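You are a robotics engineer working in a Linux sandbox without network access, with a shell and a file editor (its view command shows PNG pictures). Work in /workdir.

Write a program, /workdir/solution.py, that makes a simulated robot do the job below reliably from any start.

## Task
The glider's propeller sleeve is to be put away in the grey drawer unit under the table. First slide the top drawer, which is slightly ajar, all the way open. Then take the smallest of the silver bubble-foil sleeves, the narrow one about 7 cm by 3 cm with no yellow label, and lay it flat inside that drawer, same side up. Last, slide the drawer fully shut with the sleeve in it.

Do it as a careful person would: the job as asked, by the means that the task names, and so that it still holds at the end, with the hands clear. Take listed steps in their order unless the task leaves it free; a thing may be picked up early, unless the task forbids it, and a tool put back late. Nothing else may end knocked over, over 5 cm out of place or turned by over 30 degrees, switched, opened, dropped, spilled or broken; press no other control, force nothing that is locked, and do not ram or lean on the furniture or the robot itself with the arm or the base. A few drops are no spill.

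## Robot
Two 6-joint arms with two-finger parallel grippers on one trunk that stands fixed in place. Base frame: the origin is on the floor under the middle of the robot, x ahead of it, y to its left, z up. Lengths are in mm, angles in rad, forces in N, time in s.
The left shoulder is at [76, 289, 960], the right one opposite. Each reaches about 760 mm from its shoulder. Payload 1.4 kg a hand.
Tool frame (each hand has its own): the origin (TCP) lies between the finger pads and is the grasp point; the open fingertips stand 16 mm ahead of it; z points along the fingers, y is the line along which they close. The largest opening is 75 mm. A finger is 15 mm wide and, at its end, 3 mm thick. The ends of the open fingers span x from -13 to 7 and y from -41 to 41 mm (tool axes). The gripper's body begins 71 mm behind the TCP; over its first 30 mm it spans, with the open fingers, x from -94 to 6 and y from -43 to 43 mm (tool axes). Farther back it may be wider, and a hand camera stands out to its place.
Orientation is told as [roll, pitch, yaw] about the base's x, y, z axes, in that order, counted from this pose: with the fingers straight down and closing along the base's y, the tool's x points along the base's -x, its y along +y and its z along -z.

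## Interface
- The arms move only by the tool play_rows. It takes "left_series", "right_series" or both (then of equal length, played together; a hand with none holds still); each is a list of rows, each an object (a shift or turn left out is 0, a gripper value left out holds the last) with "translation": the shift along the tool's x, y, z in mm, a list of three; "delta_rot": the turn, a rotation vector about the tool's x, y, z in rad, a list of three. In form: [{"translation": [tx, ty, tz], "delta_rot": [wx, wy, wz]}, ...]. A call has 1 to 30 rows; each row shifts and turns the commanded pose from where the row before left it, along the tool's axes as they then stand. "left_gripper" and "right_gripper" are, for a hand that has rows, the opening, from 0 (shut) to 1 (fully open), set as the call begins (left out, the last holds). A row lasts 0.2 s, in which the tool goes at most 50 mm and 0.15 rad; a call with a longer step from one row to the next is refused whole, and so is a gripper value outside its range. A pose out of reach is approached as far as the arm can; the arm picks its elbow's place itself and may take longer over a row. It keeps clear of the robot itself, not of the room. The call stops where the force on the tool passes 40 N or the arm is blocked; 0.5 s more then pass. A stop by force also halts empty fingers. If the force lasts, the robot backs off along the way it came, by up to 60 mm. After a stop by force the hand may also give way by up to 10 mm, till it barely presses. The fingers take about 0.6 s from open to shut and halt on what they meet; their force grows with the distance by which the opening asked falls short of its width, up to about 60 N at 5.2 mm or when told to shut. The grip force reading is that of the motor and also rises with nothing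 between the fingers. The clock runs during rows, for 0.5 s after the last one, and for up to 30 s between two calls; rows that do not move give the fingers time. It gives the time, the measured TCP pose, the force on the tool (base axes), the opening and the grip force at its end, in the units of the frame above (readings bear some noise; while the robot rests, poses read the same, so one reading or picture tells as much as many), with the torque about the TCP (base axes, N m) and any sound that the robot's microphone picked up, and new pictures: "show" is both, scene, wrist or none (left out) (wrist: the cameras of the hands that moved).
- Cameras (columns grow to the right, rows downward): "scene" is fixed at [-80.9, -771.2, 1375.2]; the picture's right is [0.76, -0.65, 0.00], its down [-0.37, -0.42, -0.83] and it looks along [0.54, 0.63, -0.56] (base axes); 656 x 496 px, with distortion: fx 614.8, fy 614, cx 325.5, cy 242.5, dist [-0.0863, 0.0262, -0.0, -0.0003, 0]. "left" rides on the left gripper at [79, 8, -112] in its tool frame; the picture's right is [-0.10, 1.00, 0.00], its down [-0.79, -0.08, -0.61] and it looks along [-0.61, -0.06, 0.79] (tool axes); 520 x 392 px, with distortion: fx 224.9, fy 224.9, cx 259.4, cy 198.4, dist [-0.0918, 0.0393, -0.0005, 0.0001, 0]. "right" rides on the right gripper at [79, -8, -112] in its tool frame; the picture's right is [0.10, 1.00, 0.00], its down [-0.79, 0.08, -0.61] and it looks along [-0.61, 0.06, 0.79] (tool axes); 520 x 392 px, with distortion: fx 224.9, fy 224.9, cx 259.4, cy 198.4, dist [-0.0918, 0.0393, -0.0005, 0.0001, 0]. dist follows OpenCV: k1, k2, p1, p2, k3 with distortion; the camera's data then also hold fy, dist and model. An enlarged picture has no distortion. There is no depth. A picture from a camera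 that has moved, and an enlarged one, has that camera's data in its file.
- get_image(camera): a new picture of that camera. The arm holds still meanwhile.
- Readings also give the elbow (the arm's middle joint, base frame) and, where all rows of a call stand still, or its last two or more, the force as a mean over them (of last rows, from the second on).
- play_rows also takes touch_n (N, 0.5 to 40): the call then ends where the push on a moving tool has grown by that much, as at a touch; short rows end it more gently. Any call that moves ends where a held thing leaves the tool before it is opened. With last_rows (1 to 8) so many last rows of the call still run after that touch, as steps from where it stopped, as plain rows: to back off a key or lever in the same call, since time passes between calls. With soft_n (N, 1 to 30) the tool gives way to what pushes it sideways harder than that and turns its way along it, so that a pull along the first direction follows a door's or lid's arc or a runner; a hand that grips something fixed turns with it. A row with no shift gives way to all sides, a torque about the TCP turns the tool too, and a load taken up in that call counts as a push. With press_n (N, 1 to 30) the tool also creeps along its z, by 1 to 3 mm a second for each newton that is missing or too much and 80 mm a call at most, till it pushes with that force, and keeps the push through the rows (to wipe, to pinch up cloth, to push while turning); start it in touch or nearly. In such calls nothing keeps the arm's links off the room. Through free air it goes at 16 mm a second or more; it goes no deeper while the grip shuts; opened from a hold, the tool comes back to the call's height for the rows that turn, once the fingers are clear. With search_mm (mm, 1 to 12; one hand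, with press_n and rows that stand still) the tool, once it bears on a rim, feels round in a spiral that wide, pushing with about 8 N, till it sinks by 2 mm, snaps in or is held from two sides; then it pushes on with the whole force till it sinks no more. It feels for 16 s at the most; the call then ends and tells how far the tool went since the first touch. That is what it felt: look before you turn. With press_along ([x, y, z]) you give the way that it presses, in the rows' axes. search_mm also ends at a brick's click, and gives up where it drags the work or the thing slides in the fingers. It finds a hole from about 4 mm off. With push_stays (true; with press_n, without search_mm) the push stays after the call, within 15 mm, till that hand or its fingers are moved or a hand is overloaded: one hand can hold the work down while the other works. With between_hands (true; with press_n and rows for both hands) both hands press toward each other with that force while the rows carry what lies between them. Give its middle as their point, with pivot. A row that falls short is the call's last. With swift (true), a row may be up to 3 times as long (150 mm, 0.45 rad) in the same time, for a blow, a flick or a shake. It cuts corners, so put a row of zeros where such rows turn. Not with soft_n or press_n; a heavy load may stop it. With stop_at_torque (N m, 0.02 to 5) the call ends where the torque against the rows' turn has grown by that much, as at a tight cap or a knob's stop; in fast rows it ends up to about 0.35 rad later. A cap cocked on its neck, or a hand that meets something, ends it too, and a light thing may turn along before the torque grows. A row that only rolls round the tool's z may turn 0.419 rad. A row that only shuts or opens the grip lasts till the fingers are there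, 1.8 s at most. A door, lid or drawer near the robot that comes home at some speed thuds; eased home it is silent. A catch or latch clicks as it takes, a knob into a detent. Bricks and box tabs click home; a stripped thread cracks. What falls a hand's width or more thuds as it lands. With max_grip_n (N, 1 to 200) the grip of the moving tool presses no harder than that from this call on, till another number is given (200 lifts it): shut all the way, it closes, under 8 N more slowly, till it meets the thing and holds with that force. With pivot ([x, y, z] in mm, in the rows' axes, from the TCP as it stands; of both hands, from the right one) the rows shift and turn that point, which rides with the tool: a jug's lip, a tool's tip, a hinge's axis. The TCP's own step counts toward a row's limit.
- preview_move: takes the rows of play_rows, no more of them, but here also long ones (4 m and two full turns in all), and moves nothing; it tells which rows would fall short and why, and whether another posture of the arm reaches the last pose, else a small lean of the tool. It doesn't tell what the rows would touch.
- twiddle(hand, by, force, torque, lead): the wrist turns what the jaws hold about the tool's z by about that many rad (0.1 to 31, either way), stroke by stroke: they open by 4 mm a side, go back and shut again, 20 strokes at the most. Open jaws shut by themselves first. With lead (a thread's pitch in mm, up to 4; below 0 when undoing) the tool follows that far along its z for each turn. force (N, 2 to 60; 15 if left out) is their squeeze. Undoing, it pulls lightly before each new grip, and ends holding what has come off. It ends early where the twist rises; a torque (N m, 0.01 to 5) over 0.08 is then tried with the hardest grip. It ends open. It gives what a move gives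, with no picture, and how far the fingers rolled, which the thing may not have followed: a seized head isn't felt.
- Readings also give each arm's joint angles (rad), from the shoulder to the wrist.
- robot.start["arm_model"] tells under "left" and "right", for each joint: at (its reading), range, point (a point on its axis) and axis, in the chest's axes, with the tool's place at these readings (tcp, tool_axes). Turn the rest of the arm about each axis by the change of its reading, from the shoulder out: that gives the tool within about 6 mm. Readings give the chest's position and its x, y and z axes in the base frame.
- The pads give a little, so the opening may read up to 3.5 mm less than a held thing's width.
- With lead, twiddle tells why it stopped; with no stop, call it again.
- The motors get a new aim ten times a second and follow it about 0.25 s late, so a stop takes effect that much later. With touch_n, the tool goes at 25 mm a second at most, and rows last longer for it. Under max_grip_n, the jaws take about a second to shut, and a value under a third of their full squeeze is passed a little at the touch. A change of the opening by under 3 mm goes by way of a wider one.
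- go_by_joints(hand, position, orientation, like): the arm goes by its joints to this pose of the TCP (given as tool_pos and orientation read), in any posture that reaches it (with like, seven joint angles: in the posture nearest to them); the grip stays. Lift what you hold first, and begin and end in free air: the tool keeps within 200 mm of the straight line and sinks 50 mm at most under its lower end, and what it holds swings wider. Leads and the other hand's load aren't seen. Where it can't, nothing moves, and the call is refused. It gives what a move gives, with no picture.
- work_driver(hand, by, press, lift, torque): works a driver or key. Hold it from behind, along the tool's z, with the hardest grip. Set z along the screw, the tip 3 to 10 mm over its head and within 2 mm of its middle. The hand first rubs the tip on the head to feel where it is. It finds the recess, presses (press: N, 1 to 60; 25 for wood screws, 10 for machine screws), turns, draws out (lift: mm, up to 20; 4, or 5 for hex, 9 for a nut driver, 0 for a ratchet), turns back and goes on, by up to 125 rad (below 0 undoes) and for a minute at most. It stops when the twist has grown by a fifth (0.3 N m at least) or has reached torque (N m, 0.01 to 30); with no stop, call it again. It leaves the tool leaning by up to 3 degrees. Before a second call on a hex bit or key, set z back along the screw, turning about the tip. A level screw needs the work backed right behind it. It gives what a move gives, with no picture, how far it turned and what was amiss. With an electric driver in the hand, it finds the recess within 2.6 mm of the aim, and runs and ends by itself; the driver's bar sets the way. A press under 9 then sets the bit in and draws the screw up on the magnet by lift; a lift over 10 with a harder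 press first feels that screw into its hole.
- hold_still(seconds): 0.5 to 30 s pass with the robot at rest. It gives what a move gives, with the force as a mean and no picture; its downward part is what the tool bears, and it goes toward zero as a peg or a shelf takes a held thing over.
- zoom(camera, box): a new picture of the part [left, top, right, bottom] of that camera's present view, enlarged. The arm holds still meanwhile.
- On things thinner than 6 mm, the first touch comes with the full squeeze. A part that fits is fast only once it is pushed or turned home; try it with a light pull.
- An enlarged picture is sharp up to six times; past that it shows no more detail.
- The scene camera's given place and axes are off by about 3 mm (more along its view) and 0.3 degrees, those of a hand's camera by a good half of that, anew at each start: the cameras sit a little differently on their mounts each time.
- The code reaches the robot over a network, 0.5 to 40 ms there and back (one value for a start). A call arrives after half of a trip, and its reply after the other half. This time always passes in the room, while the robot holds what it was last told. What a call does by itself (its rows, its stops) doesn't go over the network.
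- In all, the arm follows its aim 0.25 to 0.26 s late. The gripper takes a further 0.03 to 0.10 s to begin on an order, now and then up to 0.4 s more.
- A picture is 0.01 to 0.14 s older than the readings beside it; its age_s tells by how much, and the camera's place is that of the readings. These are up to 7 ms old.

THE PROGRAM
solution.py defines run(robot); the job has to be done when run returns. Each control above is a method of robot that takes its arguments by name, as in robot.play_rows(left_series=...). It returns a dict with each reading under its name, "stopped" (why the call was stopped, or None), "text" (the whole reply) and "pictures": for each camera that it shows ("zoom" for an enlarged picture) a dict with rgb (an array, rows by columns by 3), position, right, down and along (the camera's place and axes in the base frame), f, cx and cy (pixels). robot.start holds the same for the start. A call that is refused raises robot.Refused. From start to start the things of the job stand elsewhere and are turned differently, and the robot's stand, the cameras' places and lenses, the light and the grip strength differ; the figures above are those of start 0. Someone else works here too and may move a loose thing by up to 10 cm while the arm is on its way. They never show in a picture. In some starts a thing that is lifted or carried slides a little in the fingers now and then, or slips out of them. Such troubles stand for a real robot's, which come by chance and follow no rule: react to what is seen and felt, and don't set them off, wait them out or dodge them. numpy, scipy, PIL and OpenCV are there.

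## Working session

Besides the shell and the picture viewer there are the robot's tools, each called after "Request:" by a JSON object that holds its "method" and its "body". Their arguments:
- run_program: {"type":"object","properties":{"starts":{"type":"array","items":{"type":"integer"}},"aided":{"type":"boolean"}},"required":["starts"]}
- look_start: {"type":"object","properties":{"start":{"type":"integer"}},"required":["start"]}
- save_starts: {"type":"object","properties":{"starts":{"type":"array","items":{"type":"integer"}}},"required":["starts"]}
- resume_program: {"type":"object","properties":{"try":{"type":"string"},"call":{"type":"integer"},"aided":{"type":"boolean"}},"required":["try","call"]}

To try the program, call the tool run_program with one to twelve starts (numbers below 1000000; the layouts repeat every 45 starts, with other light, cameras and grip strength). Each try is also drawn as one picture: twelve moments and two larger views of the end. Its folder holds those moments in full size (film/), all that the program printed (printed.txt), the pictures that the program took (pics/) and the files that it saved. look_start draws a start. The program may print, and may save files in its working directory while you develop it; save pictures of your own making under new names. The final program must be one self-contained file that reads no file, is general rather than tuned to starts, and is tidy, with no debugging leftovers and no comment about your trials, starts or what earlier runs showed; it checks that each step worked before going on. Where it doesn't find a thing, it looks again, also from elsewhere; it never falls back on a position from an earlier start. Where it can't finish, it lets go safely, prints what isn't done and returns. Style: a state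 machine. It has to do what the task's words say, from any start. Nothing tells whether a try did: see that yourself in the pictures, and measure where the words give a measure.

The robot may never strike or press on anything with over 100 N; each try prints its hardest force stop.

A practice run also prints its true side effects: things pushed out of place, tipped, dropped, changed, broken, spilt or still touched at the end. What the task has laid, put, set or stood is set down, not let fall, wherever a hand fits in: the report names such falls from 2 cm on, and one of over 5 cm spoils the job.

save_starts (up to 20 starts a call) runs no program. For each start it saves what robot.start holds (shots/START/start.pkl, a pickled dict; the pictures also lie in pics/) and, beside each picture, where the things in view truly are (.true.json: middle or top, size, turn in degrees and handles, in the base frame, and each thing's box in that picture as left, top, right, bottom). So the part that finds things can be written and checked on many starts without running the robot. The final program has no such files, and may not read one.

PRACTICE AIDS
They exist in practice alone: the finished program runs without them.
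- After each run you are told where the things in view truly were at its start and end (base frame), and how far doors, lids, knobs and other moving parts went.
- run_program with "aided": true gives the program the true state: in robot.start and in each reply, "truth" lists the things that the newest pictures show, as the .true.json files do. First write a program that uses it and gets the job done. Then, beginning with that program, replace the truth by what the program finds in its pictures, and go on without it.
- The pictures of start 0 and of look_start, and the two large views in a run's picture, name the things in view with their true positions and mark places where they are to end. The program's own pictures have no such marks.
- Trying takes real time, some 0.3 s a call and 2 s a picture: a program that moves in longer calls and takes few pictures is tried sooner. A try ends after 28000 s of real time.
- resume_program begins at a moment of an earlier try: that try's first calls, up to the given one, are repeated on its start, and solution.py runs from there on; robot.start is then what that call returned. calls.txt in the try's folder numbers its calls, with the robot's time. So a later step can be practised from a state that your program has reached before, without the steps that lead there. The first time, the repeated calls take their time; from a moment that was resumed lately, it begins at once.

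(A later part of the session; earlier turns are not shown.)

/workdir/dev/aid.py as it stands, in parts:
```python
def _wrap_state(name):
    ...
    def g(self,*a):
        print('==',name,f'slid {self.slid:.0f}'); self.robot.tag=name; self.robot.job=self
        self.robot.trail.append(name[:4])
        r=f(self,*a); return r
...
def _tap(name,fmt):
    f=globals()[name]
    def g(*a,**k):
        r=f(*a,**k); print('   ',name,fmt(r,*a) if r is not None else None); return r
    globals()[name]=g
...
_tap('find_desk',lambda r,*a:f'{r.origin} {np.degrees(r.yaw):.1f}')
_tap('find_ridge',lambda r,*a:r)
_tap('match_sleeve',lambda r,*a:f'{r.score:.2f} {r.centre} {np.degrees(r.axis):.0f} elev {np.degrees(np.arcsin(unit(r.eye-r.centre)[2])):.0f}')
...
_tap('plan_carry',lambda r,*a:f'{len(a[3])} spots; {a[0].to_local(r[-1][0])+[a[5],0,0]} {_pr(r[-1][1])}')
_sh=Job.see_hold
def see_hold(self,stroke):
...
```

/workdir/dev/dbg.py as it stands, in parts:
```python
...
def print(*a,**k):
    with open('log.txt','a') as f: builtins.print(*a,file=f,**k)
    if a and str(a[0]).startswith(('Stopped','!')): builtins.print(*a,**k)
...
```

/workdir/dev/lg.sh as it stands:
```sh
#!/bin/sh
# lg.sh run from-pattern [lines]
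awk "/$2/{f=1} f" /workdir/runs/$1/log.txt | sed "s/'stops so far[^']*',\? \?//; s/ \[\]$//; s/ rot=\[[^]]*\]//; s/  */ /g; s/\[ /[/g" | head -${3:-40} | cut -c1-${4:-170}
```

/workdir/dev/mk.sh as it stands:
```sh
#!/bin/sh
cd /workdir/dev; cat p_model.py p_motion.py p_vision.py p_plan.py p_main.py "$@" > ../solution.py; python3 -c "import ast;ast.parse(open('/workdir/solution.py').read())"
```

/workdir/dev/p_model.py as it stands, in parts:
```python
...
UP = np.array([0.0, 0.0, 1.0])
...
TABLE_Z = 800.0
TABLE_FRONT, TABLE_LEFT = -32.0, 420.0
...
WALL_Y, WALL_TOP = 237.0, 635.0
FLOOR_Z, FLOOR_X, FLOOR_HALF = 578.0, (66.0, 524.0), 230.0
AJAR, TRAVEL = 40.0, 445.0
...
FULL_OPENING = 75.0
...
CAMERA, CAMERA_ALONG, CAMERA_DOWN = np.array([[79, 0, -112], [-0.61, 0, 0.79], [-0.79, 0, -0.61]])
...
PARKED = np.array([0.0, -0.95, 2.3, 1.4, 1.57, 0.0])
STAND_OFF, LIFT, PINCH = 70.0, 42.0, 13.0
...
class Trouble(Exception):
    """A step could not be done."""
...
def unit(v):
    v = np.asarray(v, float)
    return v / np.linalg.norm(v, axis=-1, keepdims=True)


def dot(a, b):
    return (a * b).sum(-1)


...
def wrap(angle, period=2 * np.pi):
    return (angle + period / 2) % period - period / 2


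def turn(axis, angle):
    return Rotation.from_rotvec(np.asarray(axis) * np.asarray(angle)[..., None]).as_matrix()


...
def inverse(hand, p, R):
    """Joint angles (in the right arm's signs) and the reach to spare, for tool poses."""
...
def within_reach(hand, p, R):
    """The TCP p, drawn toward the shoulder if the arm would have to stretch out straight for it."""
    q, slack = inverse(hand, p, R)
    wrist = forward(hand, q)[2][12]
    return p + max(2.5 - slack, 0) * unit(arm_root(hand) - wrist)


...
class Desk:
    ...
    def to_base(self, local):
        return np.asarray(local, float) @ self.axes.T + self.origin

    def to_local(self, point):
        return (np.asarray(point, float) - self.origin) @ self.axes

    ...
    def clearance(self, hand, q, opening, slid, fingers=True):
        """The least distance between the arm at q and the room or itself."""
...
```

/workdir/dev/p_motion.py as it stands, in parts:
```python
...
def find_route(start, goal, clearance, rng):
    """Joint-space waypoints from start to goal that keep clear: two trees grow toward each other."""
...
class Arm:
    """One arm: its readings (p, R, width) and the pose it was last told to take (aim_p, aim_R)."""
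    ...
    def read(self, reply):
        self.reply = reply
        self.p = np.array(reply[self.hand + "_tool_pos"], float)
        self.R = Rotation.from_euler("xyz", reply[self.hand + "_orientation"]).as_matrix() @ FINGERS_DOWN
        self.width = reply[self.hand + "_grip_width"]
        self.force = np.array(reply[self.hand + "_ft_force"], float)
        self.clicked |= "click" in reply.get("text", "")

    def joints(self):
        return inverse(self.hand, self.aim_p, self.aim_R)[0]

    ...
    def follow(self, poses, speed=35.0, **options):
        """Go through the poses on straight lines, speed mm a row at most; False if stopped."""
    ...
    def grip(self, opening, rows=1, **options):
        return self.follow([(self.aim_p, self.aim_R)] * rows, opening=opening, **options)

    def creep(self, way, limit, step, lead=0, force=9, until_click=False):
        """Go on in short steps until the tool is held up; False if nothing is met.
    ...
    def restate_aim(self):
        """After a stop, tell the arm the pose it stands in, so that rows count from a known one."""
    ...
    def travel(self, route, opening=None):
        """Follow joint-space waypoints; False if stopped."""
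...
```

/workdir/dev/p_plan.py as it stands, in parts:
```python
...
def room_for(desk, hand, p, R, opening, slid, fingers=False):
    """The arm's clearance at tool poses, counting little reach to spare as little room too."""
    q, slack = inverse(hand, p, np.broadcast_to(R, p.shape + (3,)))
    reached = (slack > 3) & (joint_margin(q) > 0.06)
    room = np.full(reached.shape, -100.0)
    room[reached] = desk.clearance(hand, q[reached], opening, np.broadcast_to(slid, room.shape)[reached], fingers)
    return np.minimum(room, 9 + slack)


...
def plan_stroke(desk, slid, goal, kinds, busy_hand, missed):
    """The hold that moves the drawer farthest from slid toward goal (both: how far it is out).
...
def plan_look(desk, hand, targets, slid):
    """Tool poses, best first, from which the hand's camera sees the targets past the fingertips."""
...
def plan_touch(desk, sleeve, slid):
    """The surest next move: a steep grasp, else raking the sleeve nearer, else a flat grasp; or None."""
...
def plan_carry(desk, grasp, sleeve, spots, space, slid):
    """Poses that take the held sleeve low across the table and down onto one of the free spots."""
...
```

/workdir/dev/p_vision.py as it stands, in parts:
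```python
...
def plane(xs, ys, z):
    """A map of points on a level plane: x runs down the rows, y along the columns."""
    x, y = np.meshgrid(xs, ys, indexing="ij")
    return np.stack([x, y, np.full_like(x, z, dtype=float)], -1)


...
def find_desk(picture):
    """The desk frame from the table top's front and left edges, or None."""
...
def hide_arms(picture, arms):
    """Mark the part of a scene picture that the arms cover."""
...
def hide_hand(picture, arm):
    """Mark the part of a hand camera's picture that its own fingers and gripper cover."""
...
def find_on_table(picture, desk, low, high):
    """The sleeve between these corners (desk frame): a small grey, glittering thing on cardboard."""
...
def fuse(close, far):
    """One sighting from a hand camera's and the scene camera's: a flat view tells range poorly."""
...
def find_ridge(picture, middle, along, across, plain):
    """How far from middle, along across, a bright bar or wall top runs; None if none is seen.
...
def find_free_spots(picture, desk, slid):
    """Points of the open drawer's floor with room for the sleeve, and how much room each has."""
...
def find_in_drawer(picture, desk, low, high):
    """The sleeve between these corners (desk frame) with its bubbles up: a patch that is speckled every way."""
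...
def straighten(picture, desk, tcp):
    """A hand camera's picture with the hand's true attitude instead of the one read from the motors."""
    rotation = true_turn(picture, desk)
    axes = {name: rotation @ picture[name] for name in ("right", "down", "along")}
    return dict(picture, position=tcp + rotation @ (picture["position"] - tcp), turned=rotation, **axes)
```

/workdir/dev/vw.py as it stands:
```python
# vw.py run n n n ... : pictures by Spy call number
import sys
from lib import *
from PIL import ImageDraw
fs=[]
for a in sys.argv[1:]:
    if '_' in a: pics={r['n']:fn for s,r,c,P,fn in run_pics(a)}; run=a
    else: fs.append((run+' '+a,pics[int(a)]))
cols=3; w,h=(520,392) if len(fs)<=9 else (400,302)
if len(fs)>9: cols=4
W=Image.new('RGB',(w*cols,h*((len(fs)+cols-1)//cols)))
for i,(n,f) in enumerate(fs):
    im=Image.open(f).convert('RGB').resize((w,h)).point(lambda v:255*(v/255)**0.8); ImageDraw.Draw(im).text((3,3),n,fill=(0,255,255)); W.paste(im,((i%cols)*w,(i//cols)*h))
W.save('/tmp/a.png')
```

```bash
cd /workdir/dev; cat > p_main.py <<'E'


# ------------------------------------------------------------------------------- state machine

class Job:
    """Each state is a method that does one step, checks it and returns the next state."""

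    def __init__(self, robot):
        self.robot = robot
        self.arms = {hand: Arm(robot, hand) for hand in HANDS}
        self.arm = None
        self.rng = np.random.default_rng(0)
        self.desk = self.sleeve = self.touch = self.spots = self.space = None
        self.slid = AJAR
        self.missed_holds = []
        self.holding = self.confirmed = False
        self.laid_at = None
        self.corrections = 0
        self.todo = ["open the drawer", "lay the sleeve in the drawer", "shut the drawer"]

    def run(self):
        state, visits = self.survey, Counter()
        try:
            while state:
                visits[state.__name__] += 1
                if visits[state.__name__] > 20:
                    raise Trouble(f"the step '{state.__name__}' keeps failing")
                state = state()
        except (Trouble, self.robot.Refused) as trouble:
            print(f"Stopped: {trouble}. Not done: {'; '.join(self.todo) or 'park the arm'}.")
            self.let_go()

    # Moving

    def go(self, p, R, opening=None):
        self.go_joints(inverse(self.arm.hand, p, R)[0], opening)

    def go_joints(self, goal, opening=None):
        arm = self.arm
        for _ in range(3):
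            arm.restate_aim()
            width = max(arm.opening, opening or 0)
            route = find_route(arm.joints(), goal, lambda q: self.desk.clearance(arm.hand, q, width, self.slid),
                               self.rng)
            if arm.travel(route, opening):
                return
        raise Trouble("the arm is held up on its way")

    def park(self):
        if self.arm:
            self.go_joints(PARKED)
        self.arm = None

    def use(self, hand):
        if self.arm and self.arm.hand != hand:
            self.park()
        self.arm = self.arms[hand]
        return self.arm

    def correct_aim(self, seen):
        """Move the planned touch along with the sleeve; False if it has to be planned anew."""
        shift, swing = seen.centre - self.sleeve.centre, wrap(seen.axis - self.sleeve.axis, np.pi)
        touch = self.touch._replace(p=self.touch.p + shift)
        nearest = within_reach(touch.hand, touch.p, touch.R)
        room = room_for(self.desk, touch.hand, nearest[None], touch.R, touch.opening, self.slid)[0]
        self.sleeve, self.touch = seen, touch
        return np.linalg.norm(shift) < 30 and abs(swing) < 0.3 and room > 5 and np.linalg.norm(nearest - touch.p) < 6

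    def level_jaws(self, picture):
        """Tilt the planned touch by what the picture says it takes to bring both fingertips down together."""
        across = picture["turned"] @ self.arm.R[:, 1]
        if self.touch.pull is None:
            self.touch = self.touch._replace(R=turn(unit(np.cross(across, UP)), -across[2]) @ self.arm.aim_R)

    def still_holds(self):
        self.holding = self.holding and PINCH + 1.5 < self.arm.width < 35
        return self.holding

    def let_go(self):
        """Set down whatever is held, open the hand and take it away."""
        with contextlib.suppress(Trouble, self.robot.Refused):
            if self.holding:
                self.arm.creep(-UP, 320, 8)
            if self.arm:
                self.arm.grip(max(self.arm.opening, 45), rows=2)
                self.arm.shift(-45 * self.arm.aim_R[:, 2], 10)
            self.park()

    def take_hold(self, stroke):
        """Bring the hand from its stand-off to the drawer and grip; False if it didn't get there."""
        arm = self.arm
        hold = stroke.p if stroke.kind == "panel" else self.see_hold(stroke)
        if hold is None or not arm.follow([(hold + stroke.back, stroke.R), (hold, stroke.R)], 10):
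            return False
        if stroke.kind == "panel":
            return True
        if np.linalg.norm(arm.p - hold) > 18:
            return False
        arm.grip(0, max_grip_n=40)
        arm.shift(dot(arm.p - arm.aim_p, stroke.R[:, 1]) * stroke.R[:, 1])
        return 7 < arm.width < 19

    def move_drawer(self, goal, kinds):
        """One stroke toward goal; True once the drawer has come to its end there."""
        stroke = plan_stroke(self.desk, self.slid, goal, kinds, self.arm and self.arm.hand, self.missed_holds)
        arm = self.use(stroke.hand)
        way = self.desk.inward * (-1 if goal else 1)
        self.go(stroke.p + stroke.back, stroke.R, stroke.opening)
        ended = False
        if self.take_hold(stroke):
            start = stroke.p + 4 * way if stroke.kind == "panel" else arm.p
            length = max(abs(stroke.end - self.slid) - 25 * stroke.last, 0)
            arm.clicked = False
            if not (arm.shift(min(length, 20) * way, 4) and arm.shift(max(length - 20, 0) * way, 13)):
                ended = bool(arm.reply["stopped"])
            elif stroke.last:
                ended = arm.creep(way, 130, 6.0 if goal else 3.0, lead=52, force=20, until_click=not goal)
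            arm.shift(-0.8 * dot(arm.aim_p - arm.p, way) * way, 12)
            self.slid = np.clip(self.slid + dot(start - arm.p, self.desk.inward), 0, TRAVEL)
        else:
            self.missed_holds.append(stroke.p)
        arm.grip(stroke.opening)
        arm.shift(stroke.back, 15)
        return ended and abs(self.slid - goal) < 45

    # Seeing

    def picture(self, camera, straight=False):
        picture = self.robot.get_image(camera=camera)["pictures"][camera]
        if camera == "scene":
            return hide_arms(picture, self.arms.values())
        picture = dict(hide_hand(picture, self.arms[camera]), turned=np.eye(3))
        return straighten(picture, self.desk, self.arms[camera].p) if straight else picture

    def views(self, local_targets, count):
        """Hand-camera pictures of these points (desk frame), each from another place."""
        targets = self.desk.to_base(local_targets.reshape(-1, 3))
        looks = [(score + 0.3 * (self.arms[hand] is self.arm), hand, p, R)
                 for hand in HANDS for score, p, R in plan_look(self.desk, hand, targets, self.slid)]
        for _ in range(count):
            if not looks:
                return
            _, hand, p, R = max(looks, key=lambda look: look[0])
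            looks = [look for look in looks if np.linalg.norm(look[2] - p) > 110]
            self.use(hand)
            self.go(p, R, FULL_OPENING)
            yield self.picture(hand, straight=True)

    def see_hold(self, stroke):
        """Where the hand, standing off from the handle or the drawer's wall, sees it; or None."""
        desk = self.desk
        x, y, z = desk.to_local(stroke.p)
        if stroke.kind == "handle":
            along, across, plain = desk.axes[:, 1], stroke.R[:, 1] * np.sign(stroke.R[2, 1]), 25
            middle = stroke.p
        else:
            along, across, plain = desk.inward, -desk.axes[:, 1] * np.sign(y), 2
            middle = stroke.p + (WALL_TOP - z) * UP + np.clip(160 - x - self.slid, 0, 50) * along
        for aside in (0, -25, 25):
            if aside:
                self.arm.follow([(stroke.p + stroke.back + 0.4 * aside * across, stroke.R)], 10)
            off = find_ridge(self.picture(stroke.hand), middle + aside * across, along, across, plain)
            if off is not None:
                return stroke.p + (aside + off) * across
        return None

    def sight(self, picture, near, within, least):
        """The sleeve within so many mm of a point on the table or in the drawer, or None."""
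        local = self.desk.to_local(near)
        find = find_on_table if near[2] > TABLE_Z else find_in_drawer
        found = find(picture, self.desk, local - within, local + within)
        return found if found and found.score > least else None

    def sight_from_hand(self, picture, within):
        """The sleeve where it is expected, or, if it is seen more surely, farther off."""
        return (self.sight(picture, self.sleeve.centre, within, 0.6)
                or self.sight(picture, self.sleeve.centre, 25, 0.45))

    # States

    def survey(self):
        """Fold both arms out of the way and find the table."""
        for arm in self.arms.values():
            arm.travel([arm.joints(), PARKED])
        for camera in ("scene", "scene", "left", "right"):
            self.desk = find_desk(self.picture(camera))
            if self.desk:
                return self.open_drawer
        raise Trouble("the table is not in sight")

    def open_drawer(self):
        if not self.move_drawer(TRAVEL, ("handle", "wall")):
            return self.open_drawer
        self.todo.pop(0)
        return self.inspect_drawer

    def inspect_drawer(self):
        """Look into the open drawer for room."""
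        for picture in self.views(plane(np.arange(130, 351, 55) - self.slid, np.arange(-200, 201, 50), FLOOR_Z), 4):
            self.spots, self.space = find_free_spots(picture, self.desk, self.slid)
            if len(self.spots) >= 20:
                return self.find_sleeve
        raise Trouble("no room is seen in the drawer")

    def find_sleeve(self):
        """Search the table: with the scene camera, then with the hands' cameras."""
        self.park()
        strip = np.array([TABLE_FRONT - 15, -330]), np.array([280, TABLE_LEFT + 15])
        pictures = itertools.chain(
            (self.picture("scene") for _ in range(2)),
            *(self.views(plane([0, 70, 140], y + np.arange(-120, 121, 60), TABLE_Z), 2) for y in (280, 60, -160)))
        for picture in pictures:
            found = find_on_table(picture, self.desk, *strip)
            if found and found.score > 0.66:
                self.confirmed = self.sleeve is not None and np.linalg.norm(found.centre - self.sleeve.centre) < 15
                self.sleeve = found
                return self.approach
        raise Trouble("the sleeve is not in sight")

    def approach(self):
        """Bring a hand over the sleeve and aim it by what the cameras see from there.

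        Where the hand hides the sleeve from them, it is looked for from elsewhere first.
        """
        on_table = self.sleeve.centre[2] > TABLE_Z
        self.touch = touch = plan_touch(self.desk, self.sleeve, self.slid)
        if touch is None:
            raise Trouble("the sleeve is out of reach")
        self.use(touch.hand)
        self.go(touch.p + touch.rise * UP, touch.R, touch.opening)
        far = self.sight(self.picture("scene"), self.sleeve.centre, 120, 0.66) if on_table else None
        picture = self.picture(touch.hand, straight=on_table)
        seen = fuse(self.sight_from_hand(picture, 120), far) or (self.sleeve if self.confirmed else None)
        self.confirmed, self.corrections = False, 0
        if seen is None:
            return self.find_sleeve if on_table else self.search_drawer
        self.level_jaws(picture)
        return self.touch_down if self.correct_aim(seen) else self.approach

    def touch_down(self):
        """Set the fingertips down by the sleeve, and look once more: now the surface's height is sure."""
        arm, touch = self.arm, self.touch
        arm.follow([(touch.p + 28 * UP, touch.R), (touch.p, touch.R)], 8)
        arm.creep(-UP, 40, 5)
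        if touch.pull is not None:
            return self.rake
        if (touch.p + touch.R @ CAMERA - self.sleeve.centre)[2] < 18:
            return self.pick_up
        picture = self.picture(touch.hand, straight=self.sleeve.centre[2] > TABLE_Z)
        picture["position"] = picture["position"] + touch.p - arm.p
        self.level_jaws(picture)
        seen = self.sight_from_hand(picture, 100)
        self.corrections += 1
        if seen is None or np.linalg.norm(seen.centre - self.sleeve.centre) < 6 + 3 * self.corrections:
            return self.pick_up
        arm.follow([(touch.p + 28 * UP, touch.R)], 10)
        return self.touch_down if self.correct_aim(seen) else self.approach

    def rake(self):
        """Draw the sleeve nearer with the shut fingertips."""
        arm, touch = self.arm, self.touch
        arm.shift(7 * UP)
        arm.shift(touch.pull, 9)
        arm.follow([(arm.aim_p - 10 * unit(touch.pull) + 20 * UP, touch.R),
                    (touch.p + touch.pull + 70 * UP, touch.R)], 10)
        self.sleeve = self.sight(self.picture(touch.hand, straight=True), self.sleeve.centre + touch.pull / 2, 150, 0.6)
        return self.approach if self.sleeve else self.find_sleeve

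    def pick_up(self):
        """Close the jaws on the sleeve, no farther than would tip it on edge, and lift it."""
        arm, touch = self.arm, self.touch
        arm.follow([(arm.aim_p + 4 * UP, touch.R)])
        arm.grip(PINCH, rows=8, max_grip_n=10)
        self.holding = True
        if self.still_holds():
            arm.follow([(touch.p + LIFT * UP, touch.R)], 10)
        if self.still_holds():
            return self.lay_down
        arm.grip(touch.opening)
        arm.follow([(touch.p + touch.rise * UP, touch.R)], 10)
        return self.approach

    def lay_down(self):
        """Carry the sleeve into the drawer, set it down on the floor and let go."""
        arm = self.arm
        path = plan_carry(self.desk, self.touch, self.sleeve, self.spots, self.space, self.slid)
        if path is None:
            raise Trouble("there is no way into the drawer for the sleeve")
        p, R = path[-1]
        self.laid_at = None
        if not arm.follow(path[:-1], 22) and self.still_holds():
            self.go(*path[-2])
        if self.still_holds():
            arm.follow([(p, R)], 8)
        if self.still_holds():
            arm.creep(-UP, 45, 5)
            self.laid_at = p
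        arm.grip(50, rows=3)
        self.holding = False
        arm.shift(70 * UP, 10)
        if self.laid_at is not None and self.sight(self.picture(arm.hand), p, 55, 0.5):
            return self.shut_drawer
        return self.search_drawer

    def search_drawer(self):
        """The sleeve is not where it should be: look for it in the drawer, else on the table."""
        low, high = (FLOOR_X[0] - self.slid, -FLOOR_HALF), (FLOOR_X[1] - self.slid, FLOOR_HALF)
        for picture in self.views(plane(np.arange(100, 431, 55) - self.slid, np.arange(-200, 201, 50), FLOOR_Z), 3):
            self.sleeve = find_in_drawer(picture, self.desk, low, high)
            if self.sleeve.score > 0.5:
                laid = self.laid_at is not None and np.linalg.norm(self.sleeve.centre - self.laid_at) < 70
                return self.shut_drawer if laid else self.approach
        return self.find_sleeve

    def shut_drawer(self):
        self.todo = self.todo[-1:]
        if not self.move_drawer(0.0, ("panel", "wall")):
            return self.shut_drawer
        self.slid, self.todo = 0.0, []
        return self.finish

    def finish(self):
        self.park()


def run(robot):
    Job(robot).run()
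E
python3 - <<'E'
s=open('p_plan.py').read()
s=s.replace("reached = (slack > 3) &","reached = (slack > 2) &")
open('p_plan.py','w').write(s)
s=open('aid.py').read()
s=s.replace("_tap('find_ridge'","_tap('true_turn',lambda r,*a:Rotation.from_matrix(r).as_rotvec()*57.3)\n_tap('find_ridge'")
s=s.replace("_sh=Job.see_hold","""_lj=Job.level_jaws
def level_jaws(self,p):
    print('    jaw tilt %.1f'%(57.3*(p['turned']@self.arm.R[:,1])[2])); _lj(self,p)
Job.level_jaws=level_jaws
_sh=Job.see_hold""")
s=s.replace("self.robot.trail.append(name[:4])","self.robot.trail.append(name[:4]+(str(self.slid.round()) if 0 else ''))")
open('aid.py','w').write(s)
E
./mk.sh dbg.py aid.py
```

```text
(no output)
```

Request:
{"method": "run_program", "body": {"starts": [41,36,6,20], "aided": true}}

```text
start 41: the program ran to its end; ended at 151 s after 109 calls; force stops 0; side effects: padded propeller sleeve was let fall 3 cm into its place; picture: runs/023_start41/film.png
truly, at the start (base frame, mm): top table drawer unit drawer middle [787.0, -90.0, 588.0], slid to 40.0 (shut 0.0, open 445.0); padded propeller sleeve middle [680.0, 166.0, 804.0], turned -97.0 degrees
truly, at the end (base frame, mm): top table drawer unit drawer middle [382.0, -90.0, 588.0], slid to 445.0 (shut 0.0, open 445.0); padded propeller sleeve middle [665.0, 161.0, 804.0], turned -56.0 degrees; top table drawer unit drawer inside top [443.0, -90.0, 578.0], turned -90.0 degrees; vice screw bar middle [80.0, 655.0, 896.0], turned to -0.0 degrees (shut 0.0, open 200.0); vice jaw middle [80.0, 730.0, 920.0], slid to -0.0 (shut 0.0, open 80.0)
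truly, parts that move: top table drawer unit drawer slides from 0 (shut) to 445 (open) mm: 40 at the start, 39.7 to 445 on the way, 445 at the end; vice jaw slides from 0 (shut) to 80 (open) mm: -0 at the start, -0 to -0 on the way, -0 at the end; vice screw bar turns from 0 (shut) to 200 (open) degrees: -0 at the start, -0 to -0 on the way, -0 at the end; second table drawer unit drawer slides from 0 (shut) to 445 (open) mm: 0 at the start, 0 to 0 on the way, 0 at the end; calibrate button slides from 0 (shut) to 2 (open) mm: -0 at the start, -0 to -0 on the way, -0 at the end; third table drawer unit drawer slides from 0 (shut) to 445 (open) mm: 0 at the start, 0 to 0 on the way, 0 at the end; throttle stick turns from -28 (shut) to 28 (open) degrees: -28 at the start, -28 to -28 on the way, -28 at the end; aileron stick turns from -28 (shut) to 28 (open) degrees: -0 at the start, -0 to -0 on the way, -0 at the end
Stopped: there is no way into the drawer for the sleeve. Not done: lay the sleeve in the drawer; shut the drawer.
! surv open4 insp find appr find appr touc4 pick lay_

start 36: the program ran to its end; ended at 432 s after 282 calls; force stops 0; side effects: none; picture: runs/023_start36/film.png
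truly, at the start (base frame, mm): top table drawer unit drawer middle [787.0, -90.0, 588.0], slid to 40.0 (shut 0.0, open 445.0); padded propeller sleeve middle [717.0, 113.0, 804.0], turned 35.0 degrees
truly, at the end (base frame, mm): top table drawer unit drawer middle [667.0, -90.0, 588.0], slid to 160.2 (shut 0.0, open 445.0); padded propeller sleeve middle [725.0, 59.0, 583.0], turned 22.0 degrees
truly, parts that move: top table drawer unit drawer slides from 0 (shut) to 445 (open) mm: 40 at the start, 39.7 to 445 on the way, 160.2 at the end; second table drawer unit drawer slides from 0 (shut) to 445 (open) mm: 0 at the start, 0 to 0 on the way, 0 at the end; third table drawer unit drawer slides from 0 (shut) to 445 (open) mm: 0 at the start, 0 to 0 on the way, 0 at the end; calibrate button slides from 0 (shut) to 2 (open) mm: -0 at the start, -0 to -0 on the way, -0 at the end; aileron stick turns from -28 (shut) to 28 (open) degrees: -0 at the start, -0 to -0 on the way, -0 at the end; transmitter power switch slides from 0 (shut) to 12 (open) mm: 0 at the start, 0 to 0 on the way, 0 at the end; throttle stick turns from -28 (shut) to 28 (open) degrees: -28 at the start, -28 to -28 on the way, -28 at the end; flap switch turns from -18 (shut) to 18 (open) degrees: -18 at the start, -18 to -18 on the way, -18 at the end
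Stopped: the step 'shut_drawer' keeps failing. Not done: shut the drawer.
! surv open4 insp find appr touc rake appr touc pick lay_ shut3 [short] shut4 [short] shut4 [short] shut4 [short] shut4 [short] shut

start 6: the program ran to its end; ended at 182 s after 98 calls; force stops 0; side effects: none; picture: runs/023_start6/film.png
truly, at the start (base frame, mm): top table drawer unit drawer middle [635.0, -408.0, 588.0], slid to 40.0 (shut 0.0, open 445.0); padded propeller sleeve middle [763.0, -16.0, 804.0], turned 153.0 degrees
truly, at the end (base frame, mm): top table drawer unit drawer middle [663.0, -436.0, 588.0], slid to 0.0 (shut 0.0, open 445.0); padded propeller sleeve middle [836.0, -369.0, 583.0], turned 175.0 degrees
truly, parts that move: top table drawer unit drawer slides from 0 (shut) to 445 (open) mm: 40 at the start, 0 to 445 on the way, 0 at the end; second table drawer unit drawer slides from 0 (shut) to 445 (open) mm: 0 at the start, 0 to 0 on the way, 0 at the end; calibrate button slides from 0 (shut) to 2 (open) mm: -0 at the start, -0 to -0 on the way, -0 at the end; third table drawer unit drawer slides from 0 (shut) to 445 (open) mm: 0 at the start, 0 to 0 on the way, 0 at the end; throttle stick turns from -28 (shut) to 28 (open) degrees: -28 at the start, -28 to -28 on the way, -28 at the end; transmitter power switch slides from 0 (shut) to 12 (open) mm: 0 at the start, 0 to 0 on the way, 0 at the end; aileron stick turns from -28 (shut) to 28 (open) degrees: -0 at the start, -0 to -0 on the way, -0 at the end; rate switch turns from -18 (shut) to 18 (open) degrees: -18 at the start, -18 to -18 on the way, -18 at the end
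! surv open2 insp find appr find appr touc pick lay_ shut2 <click> fini

start 20: the program ran to its end; ended at 177 s after 91 calls; force stops 0; side effects: none; picture: runs/023_start20/film.png
truly, at the start (base frame, mm): top table drawer unit drawer middle [634.0, -337.0, 588.0], slid to 40.0 (shut 0.0, open 445.0); padded propeller sleeve middle [761.0, 18.0, 804.0], turned 12.0 degrees
truly, at the end (base frame, mm): top table drawer unit drawer middle [663.0, -366.0, 588.0], slid to 0.0 (shut 0.0, open 445.0); padded propeller sleeve middle [831.0, -318.0, 583.0], turned -25.0 degrees
truly, parts that move: top table drawer unit drawer slides from 0 (shut) to 445 (open) mm: 40 at the start, 0 to 445 on the way, 0 at the end; second table drawer unit drawer slides from 0 (shut) to 445 (open) mm: 0 at the start, 0 to 0 on the way, 0 at the end; third table drawer unit drawer slides from 0 (shut) to 445 (open) mm: 0 at the start, 0 to 0 on the way, 0 at the end; calibrate button slides from 0 (shut) to 2 (open) mm: -0 at the start, -0 to -0 on the way, -0 at the end; throttle stick turns from -28 (shut) to 28 (open) degrees: -28 at the start, -28 to -28 on the way, -28 at the end; transmitter power switch slides from 0 (shut) to 12 (open) mm: 0 at the start, 0 to 0 on the way, 0 at the end; aileron stick turns from -28 (shut) to 28 (open) degrees: -0 at the start, -0 to -0 on the way, -0 at the end; rate switch turns from -18 (shut) to 18 (open) degrees: -18 at the start, -18 to -18 on the way, -18 at the end
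! surv open3 insp find appr find appr touc pick lay_ shut2 <click> fini
```

```bash
cd /workdir/dev; ./lg.sh 023_start41 "== find_sleeve" 90 170 | grep -v "^ 1r"
```

```text
== find_sleeve slid 445
 16r r t=87.4 p=[145.4 -299.7 989.1] err=[3.5 0.4 2.1] F=[1.4 1. 3. ] w=74.8 gf=0.0 
 pic 62 find_sleeve ['scene'] ([680.0, 166.0, 804.0], -82.0, 0) 445.0
 match_sleeve 0.78 [684.1 169.3 804.5] 98 elev 33
== approach slid 445
 plan_grasp left [680.4 172.5 816.4] head -40 pitch 46 roll 0
 22r l t=92.9 p=[676.9 174.9 864.1] err=[-3.5 2.4 5.7] F=[-4.7 0.3 1. ] w=75.1 gf=0.0 
 pic 64 approach ['scene'] ([680.0, 166.0, 804.0], -82.0, 0) 445.0
 match_sleeve 0.58 [684.1 158.8 804.5] 83 elev 33
 pic 65 approach ['left'] ([680.0, 166.0, 804.0], -82.0, 0) 445.0
 true_turn [1.7 -9.8 -0.7]
 match_sleeve 0.45 [648.1 196.3 804.5] 113 elev 39
 match_sleeve 0.31 [659.1 186.3 804.5] 128 elev 35
 fuse None
== find_sleeve slid 445
 22r l t=98.4 p=[145. 299.6 989.5] err=[3.1 -0.3 2.5] F=[1.5 3.7 2.3] w=75.1 gf=0.0 
 pic 67 find_sleeve ['scene'] ([680.0, 166.0, 804.0], -82.0, 0) 445.0
 match_sleeve 0.79 [684.1 169.3 804.5] 98 elev 33
== approach slid 445
 plan_grasp left [680.4 172.5 816.4] head -40 pitch 46 roll 0
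 22r l t=103.8 p=[680.8 174.9 870.8] err=[0.4 2.4 12.4] F=[-7.2 0.7 0.7] w=75.1 gf=0.1 
 pic 69 approach ['scene'] ([680.0, 166.0, 804.0], -82.0, 0) 445.0
 match_sleeve 0.78 [682.6 169.3 804.5] 98 elev 33
 pic 70 approach ['left'] ([680.0, 166.0, 804.0], -82.0, 0) 445.0
 true_turn [1.9 -8.9 -0.7]
 match_sleeve 0.59 [652.6 197.8 804.5] 105 elev 39
 match_sleeve 0.52 [659.1 189.3 804.5] 113 elev 36
 fuse [664.3 183.9 804.5]
 jaw tilt 7.3
== touch_down slid 445
 8r l t=106.5 p=[662.2 185.8 825.1] err=[1.6 -1.3 8.7] F=[1.2 0.1 2.3] w=75.1 gf=0.0 
 pic 78 touch_down ['left'] ([680.0, 166.0, 804.0], -82.0, 0) 445.0
 true_turn [2.8 -6.5 -1.3]
 jaw tilt 0.0
 match_sleeve 0.87 [682.8 171. 804.5] 98 elev 10
 6r l t=112.8 p=[658.7 185.9 832.4] err=[-1.9 -1.2 -12. ] F=[1.3 -0.3 -3.1] w=75.1 gf=0.1 
== touch_down slid 445
 7r l t=114.8 p=[684.4 174. 823.3] err=[5.3 -0.1 6.9] F=[13.5 -1.3 -0.7] w=75.1 gf=0.1 
 pic 83 touch_down ['left'] ([680.0, 166.0, 804.0], -82.0, 0) 445.0
 true_turn [2.2 -6.7 -1. ]
 jaw tilt -1.0
 match_sleeve 0.61 [671.3 186.5 804.5] 105 elev 13
 4r l t=117.8 p=[669.2 174.4 817. ] err=[-8.1 0.1 -27.1] F=[8.2 0.5 -3.8] w=75.1 gf=0.1 
== touch_down slid 445
 7r l t=119.8 p=[671.2 185.2 853.9] err=[3.6 -4.4 37.5] F=[-18. 1.5 7. ] w=74.5 gf=0.0 
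 pic 92 touch_down ['left'] ([680.0, 166.0, 804.0], -82.0, 0) 445.0
 true_turn [2.6 -6.8 -1.1]
 jaw tilt -0.1
 match_sleeve 0.88 [683.8 169. 804.5] 98 elev 10
 6r l t=126.2 p=[666.2 188.4 831.8] err=[-1.4 -1.2 -12.6] F=[-6. 0.2 -1.7] w=75.1 gf=0.0 
== touch_down slid 445
 7r l t=128.1 p=[683.6 171.6 818.5] err=[3.5 -0.5 2.1] F=[8.4 0. 0.3] w=75.1 gf=0.0 
 pic 102 touch_down ['left'] ([680.0, 166.0, 804.0], -82.0, 0) 445.0
 true_turn [2.1 -6.7 -0.9]
 jaw tilt 0.0
 match_sleeve 0.85 [691.8 163.5 804.5] 98 elev 10
== pick_up slid 445
 8r l t=139.8 p=[688.5 170. 805.3] err=[8.4 -2.1 19.9] F=[-5. 2. 3.2] w=24.1 gf=11.8 
 8r l t=141.9 p=[671.6 171.8 839.5] err=[-4.9 -0.7 -18.1] F=[3. -1.2 -1.8] w=24.1 gf=11.6 
== lay_down slid 445
 plan_carry None
Stopped: there is no way into the drawer for the sleeve. Not done: lay the sleeve in the drawer; shut the drawer.
 2r l t=144.9 p=[675.9 172.1 850.1] err=[-0.6 -0.4 0.5] F=[-9.8 0.6 -0.4] w=44.9 gf=0.0 
 5r l t=146.5 p=[660.5 193. 883.1] err=[5.5 -2.5 1.3] F=[-1.8 -0.6 -1.3] w=44.9 gf=0.1 
 21r l t=151.2 p=[145.4 298.9 985.3] err=[3.5 -1. -1.7] F=[1.6 2.9 -1. ] w=44.9 gf=0.0 
! surv open4 insp find appr find appr touc4 pick lay_
```

```bash
cd /workdir/dev; ./lg.sh 023_start36 "== shut_drawer" 52 230
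```

```text
== shut_drawer slid 445
 plan_stroke wall left 445->325 False head -0 pitch 60 roll 0
 12r l t=143.9 p=[339.8 149.1 679.1] err=[1.5 -1.6 -1.5] F=[1.6 -1.1 -4.1] w=65.8 gf=0.0 
 pic 97 hold_wall ['left'] ([441.0, 59.0, 583.0], 37.0, 0) 444.3
 find_ridge -4.0
 9r l t=146.3 p=[373. 153.9 622.3] err=[-0.3 -0.7 2.3] F=[-2.1 -0.2 3.6] w=65.8 gf=0.0 
 1r l t=149.2 p=[374.7 148.8 622.1] err=[1.4 -5.8 2.1] F=[-0.5 -1.8 1.5] w=12.8 gf=32.7 
 1r l t=149.9 p=[374.1 147.6 622.2] err=[0.8 -1.2 2.2] F=[-2.7 0.5 3.9] w=12.5 gf=32.1 
 5r l t=151.5 p=[384.6 148. 622.1] err=[-8.7 -0.8 2.1] F=[-6. -1.4 6.8] w=12.2 gf=30.1 
 8r l t=153.6 p=[483.4 146.7 622.1] err=[-9.9 -1.8 2.1] F=[-7.9 0.5 7.1] w=12.2 gf=30.0 
 1r l t=154.4 p=[483.5 146.4 622.5] err=[-1.9 -2.1 2.5] F=[0.9 -3.1 1.8] w=12.2 gf=30.3 
 1r l t=155.5 p=[489.3 145.5 624. ] err=[3.9 -3. 4. ] F=[-0.1 -2.6 2.7] w=66.1 gf=0.0 
 5r l t=157.1 p=[451.5 149.3 675.7] err=[1.1 0.7 -4.9] F=[3.5 -1.8 -5.5] w=66.1 gf=0.0 
== shut_drawer slid 336
 plan_stroke wall left 336->236 False head -0 pitch 60 roll 0
 3r l t=158.4 p=[371.4 152.7 676.7] err=[-1.3 2.1 -3.9] F=[2.9 -0.8 -5.6] w=66.1 gf=0.0 
 pic 107 hold_wall ['left'] ([550.0, 59.0, 583.0], 37.0, 0) 335.9
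 find_ridge -35.0
 12r l t=161.4 p=[432.9 181.9 643.1] err=[25.1 -3.6 23.1] F=[-6. 3.9 17.6] w=65.8 gf=0.0 
 1r l t=162.1 p=[433.1 181.9 643.1] err=[25.3 -3.6 23.1] F=[-7. 5.2 17.9] w=65.8 gf=0.1 
 5r l t=163.7 p=[374.1 187. 676.5] err=[1.3 1.4 -4.1] F=[1.8 2.5 -5.3] w=66.1 gf=0.0 
== shut_drawer slid 336
 plan_stroke wall right 336->216 False head -0 pitch 60 roll 0
 20r l t=168.3 p=[151.5 300. 983. ] err=[9.6 0.1 -4. ] F=[0.4 -2.1 -1.4] w=66.1 gf=0.1 ["left hand out of reach, approached as far as the arm can: row 19 (row 19: the arm would meet the robot's body; short by 3.0 mm and 0.0 rad)"]
 1r l t=169.1 p=[141.4 300.1 985.9] err=[-0.5 0.2 -1.1] F=[0.4 -3.2 -2.6] w=66.1 gf=0.1 
 22r r t=174.1 p=[350.4 -325.3 684.1] err=[3.9 -1.9 3.5] F=[0.1 0.4 3.7] w=65.5 gf=0.1 
 pic 114 hold_wall ['right'] ([593.0, 59.0, 583.0], 37.0, 0) 293.1
 find_ridge 1.0
 9r r t=176.5 p=[461. -325. 677.3] err=[79.5 -2.6 57.3] F=[-6.3 3. 26. ] w=65.2 gf=0.1 
 1r r t=177.3 p=[461. -325. 677.4] err=[79.5 -2.6 57.4] F=[-5.2 3.5 24.2] w=65.2 gf=0.0 
 5r r t=178.8 p=[348.6 -321.4 679.2] err=[2.1 1. -1.4] F=[0.5 0.6 -3.7] w=65.5 gf=0.0 
== shut_drawer slid 336
 plan_stroke wall right 336->296 False head -0 pitch 70 roll 0
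 6r r t=180.7 p=[409. -323.6 689.2] err=[1.4 -0.1 3.4] F=[-2.5 0. 2.8] w=65.5 gf=0.1 
 pic 119 hold_wall ['right'] ([713.0, 59.0, 583.0], 37.0, 0) 172.9
 find_ridge -24.0
 10r r t=183.3 p=[425.2 -345.7 626.2] err=[-6.3 1.9 6.2] F=[-7.7 0.2 7.5] w=65.5 gf=0.1 
 1r r t=185.9 p=[426.8 -344.1 623.8] err=[-4.7 3.5 3.8] F=[-3.4 1.4 4. ] w=0.0 gf=42.2 
 1r r t=186.6 p=[427.2 -342.3 623.7] err=[-4.3 1.8 3.7] F=[-4.1 0. 5.2] w=0.0 gf=43.1 
 1r r t=187.8 p=[425. -346.9 622.9] err=[-6.5 -2.8 2.9] F=[-1.7 -0.8 4.3] w=65.5 gf=0.1 
 5r r t=189.3 p=[408.5 -344.8 682.5] err=[1. -0.7 -3.3] F=[3.2 -0.4 -3.6] w=65.5 gf=0.0 
== shut_drawer slid 336
 plan_stroke wall left 336->196 False head -0 pitch 60 roll 0
 18r r t=193.6 p=[146.4 -299.7 989.4] err=[4.5 0.4 2.4] F=[0.9 -2. 2.3] w=65.5 gf=0.2 
 22r l t=198.7 p=[324.3 149. 686.3] err=[1.6 -1.7 5.7] F=[1.6 0.9 4.2] w=66.1 gf=0.1 
 pic 127 hold_wall ['left'] ([719.0, 59.0, 583.0], 37.0, 0) 167.2
 find_ridge -37.0
 12r l t=201.7 p=[356.8 185.4 624.5] err=[-1. -2.2 4.5] F=[-1.1 -0.5 3.4] w=66.1 gf=0.0 
 1r l t=204.3 p=[357.9 185.2 624.7] err=[0.1 -2.4 4.7] F=[-0.1 -0.3 1.9] w=0.0 gf=29.3 
 1r l t=205.0 p=[358.6 183.3 624.9] err=[0.8 -1.9 4.9] F=[-1.8 0. 2.4] w=0.0 gf=29.6 
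 1r l t=206.2 p=[359.7 183. 624.9] err=[1.9 -2.2 4.9] F=[-1.6 0.2 1.8] w=66.1 gf=0.1 
 5r l t=207.7 p=[323.9 183.5 680.3] err=[1.1 -1.8 -0.3] F=[1.1 2.2 -5.4] w=66.1 gf=0.0 
```

```bash
cd /workdir/dev; ./lg.sh 023_start41 "pic 70" 60 130 | grep "^ [0-9]*r\|==" ; python3 vw.py 023_start36 97 107 114 119 127; 
```

```text
== touch_down slid 445
 8r l t=106.5 p=[662.2 185.8 825.1] err=[1.6 -1.3 8.7] F=[1.2 0.1 2.3] w=75.1 gf=0.0 
 1r l t=107.3 p=[662.9 185.7 820.1] err=[2.3 -1.4 8.7] F=[-2.1 0. 1.2] w=75.1 gf=0.0 
 1r l t=108.0 p=[663.4 185.5 815.7] err=[2.8 -1.6 9.3] F=[-0.2 0.2 1.6] w=75.1 gf=0.0 
 1r l t=108.7 p=[662.6 185.5 808.6] err=[2. -1.6 7.2] F=[-7. 0.7 2.1] w=75.1 gf=0.1 
 1r l t=109.4 p=[663.7 185.4 806.4] err=[3.1 -1.7 10. ] F=[0. -0.6 2.2] w=75.1 gf=0.0 
 1r l t=110.2 p=[664.3 185.2 806.2] err=[3.7 -1.9 14.8] F=[0.4 -0.3 2.1] w=75.1 gf=0.1 
 1r l t=110.9 p=[664.9 185.3 805.9] err=[4.3 -1.8 19.5] F=[-0.3 0.5 4.7] w=74.8 gf=0.1 
 6r l t=112.8 p=[658.7 185.9 832.4] err=[-1.9 -1.2 -12. ] F=[1.3 -0.3 -3.1] w=75.1 gf=0.1 
== touch_down slid 445
 7r l t=114.8 p=[684.4 174. 823.3] err=[5.3 -0.1 6.9] F=[13.5 -1.3 -0.7] w=75.1 gf=0.1 
 1r l t=115.6 p=[679.4 173.3 813.9] err=[0.3 -0.8 2.5] F=[-4.5 0.7 -0.1] w=75.1 gf=0.1 
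 1r l t=116.3 p=[681.5 173.1 813.7] err=[2.4 -1. 7.3] F=[-4.9 0.8 1.1] w=75.1 gf=0.1 
 4r l t=117.8 p=[669.2 174.4 817. ] err=[-8.1 0.1 -27.1] F=[8.2 0.5 -3.8] w=75.1 gf=0.1 
== touch_down slid 445
 7r l t=119.8 p=[671.2 185.2 853.9] err=[3.6 -4.4 37.5] F=[-18. 1.5 7. ] w=74.5 gf=0.0 
 1r l t=120.6 p=[661.6 187.5 829.3] err=[-6. -2.1 17.9] F=[-16.6 1.6 4.3] w=74.8 gf=0.0 
 1r l t=121.3 p=[665.5 188.1 811.5] err=[-2.1 -1.5 5.1] F=[-10.5 1. 0.5] w=75.1 gf=0.1 
 1r l t=122.0 p=[668.1 188.1 808.4] err=[0.5 -1.5 7. ] F=[-4.1 1.3 1. ] w=75.1 gf=0.1 
 1r l t=122.7 p=[669.3 187.7 806.7] err=[1.7 -1.9 10.3] F=[-7.6 0.9 2.6] w=75.1 gf=0.0 
 1r l t=123.5 p=[669.7 188. 806.4] err=[2.1 -1.6 15. ] F=[-7.3 0.8 3.7] w=74.8 gf=0.0 
 1r l t=124.2 p=[671. 187.7 806. ] err=[3.4 -1.9 19.6] F=[-9.2 1. 5.6] w=74.8 gf=0.0 
 6r l t=126.2 p=[666.2 188.4 831.8] err=[-1.4 -1.2 -12.6] F=[-6. 0.2 -1.7] w=75.1 gf=0.0 
== touch_down slid 445
 7r l t=128.1 p=[683.6 171.6 818.5] err=[3.5 -0.5 2.1] F=[8.4 0. 0.3] w=75.1 gf=0.0 
 1r l t=128.8 p=[679.3 171.6 810.4] err=[-0.8 -0.5 -1. ] F=[-14.2 1.7 1.4] w=75.1 gf=0.0 
 1r l t=129.6 p=[680.8 171.5 810.6] err=[0.7 -0.6 4.2] F=[-14.3 1.1 -0.1] w=75.1 gf=0.1 
 1r l t=130.3 p=[681.3 171.5 807.6] err=[1.2 -0.6 6.2] F=[-8.5 1.1 1.8] w=75.1 gf=0.0 
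 1r l t=131.0 p=[681.7 171.5 807.3] err=[1.6 -0.6 10.9] F=[-8.8 0.9 1.8] w=75.1 gf=0.0 
 1r l t=131.8 p=[683.6 171.4 805.5] err=[3.5 -0.7 14.1] F=[-15.3 1. 1.1] w=75.1 gf=0.1 
 1r l t=132.6 p=[683.6 171.2 806.2] err=[3.5 -0.9 19.8] F=[-10.1 2.4 4. ] w=74.8 gf=0.0 
 1r l t=133.3 p=[684.3 171.2 806.2] err=[4.2 -0.9 24.8] F=[-12.6 1.7 6.1] w=74.8 gf=0.1 
== pick_up slid 445
 1r l t=134.3 p=[684.7 171. 806.2] err=[4.6 -1.1 20.8] F=[-14.6 0.9 3.7] w=74.8 gf=0.1 
 8r l t=139.8 p=[688.5 170. 805.3] err=[8.4 -2.1 19.9] F=[-5. 2. 3.2] w=24.1 gf=11.8 
 8r l t=141.9 p=[671.6 171.8 839.5] err=[-4.9 -0.7 -18.1] F=[3. -1.2 -1.8] w=24.1 gf=11.6 
== lay_down slid 445
```

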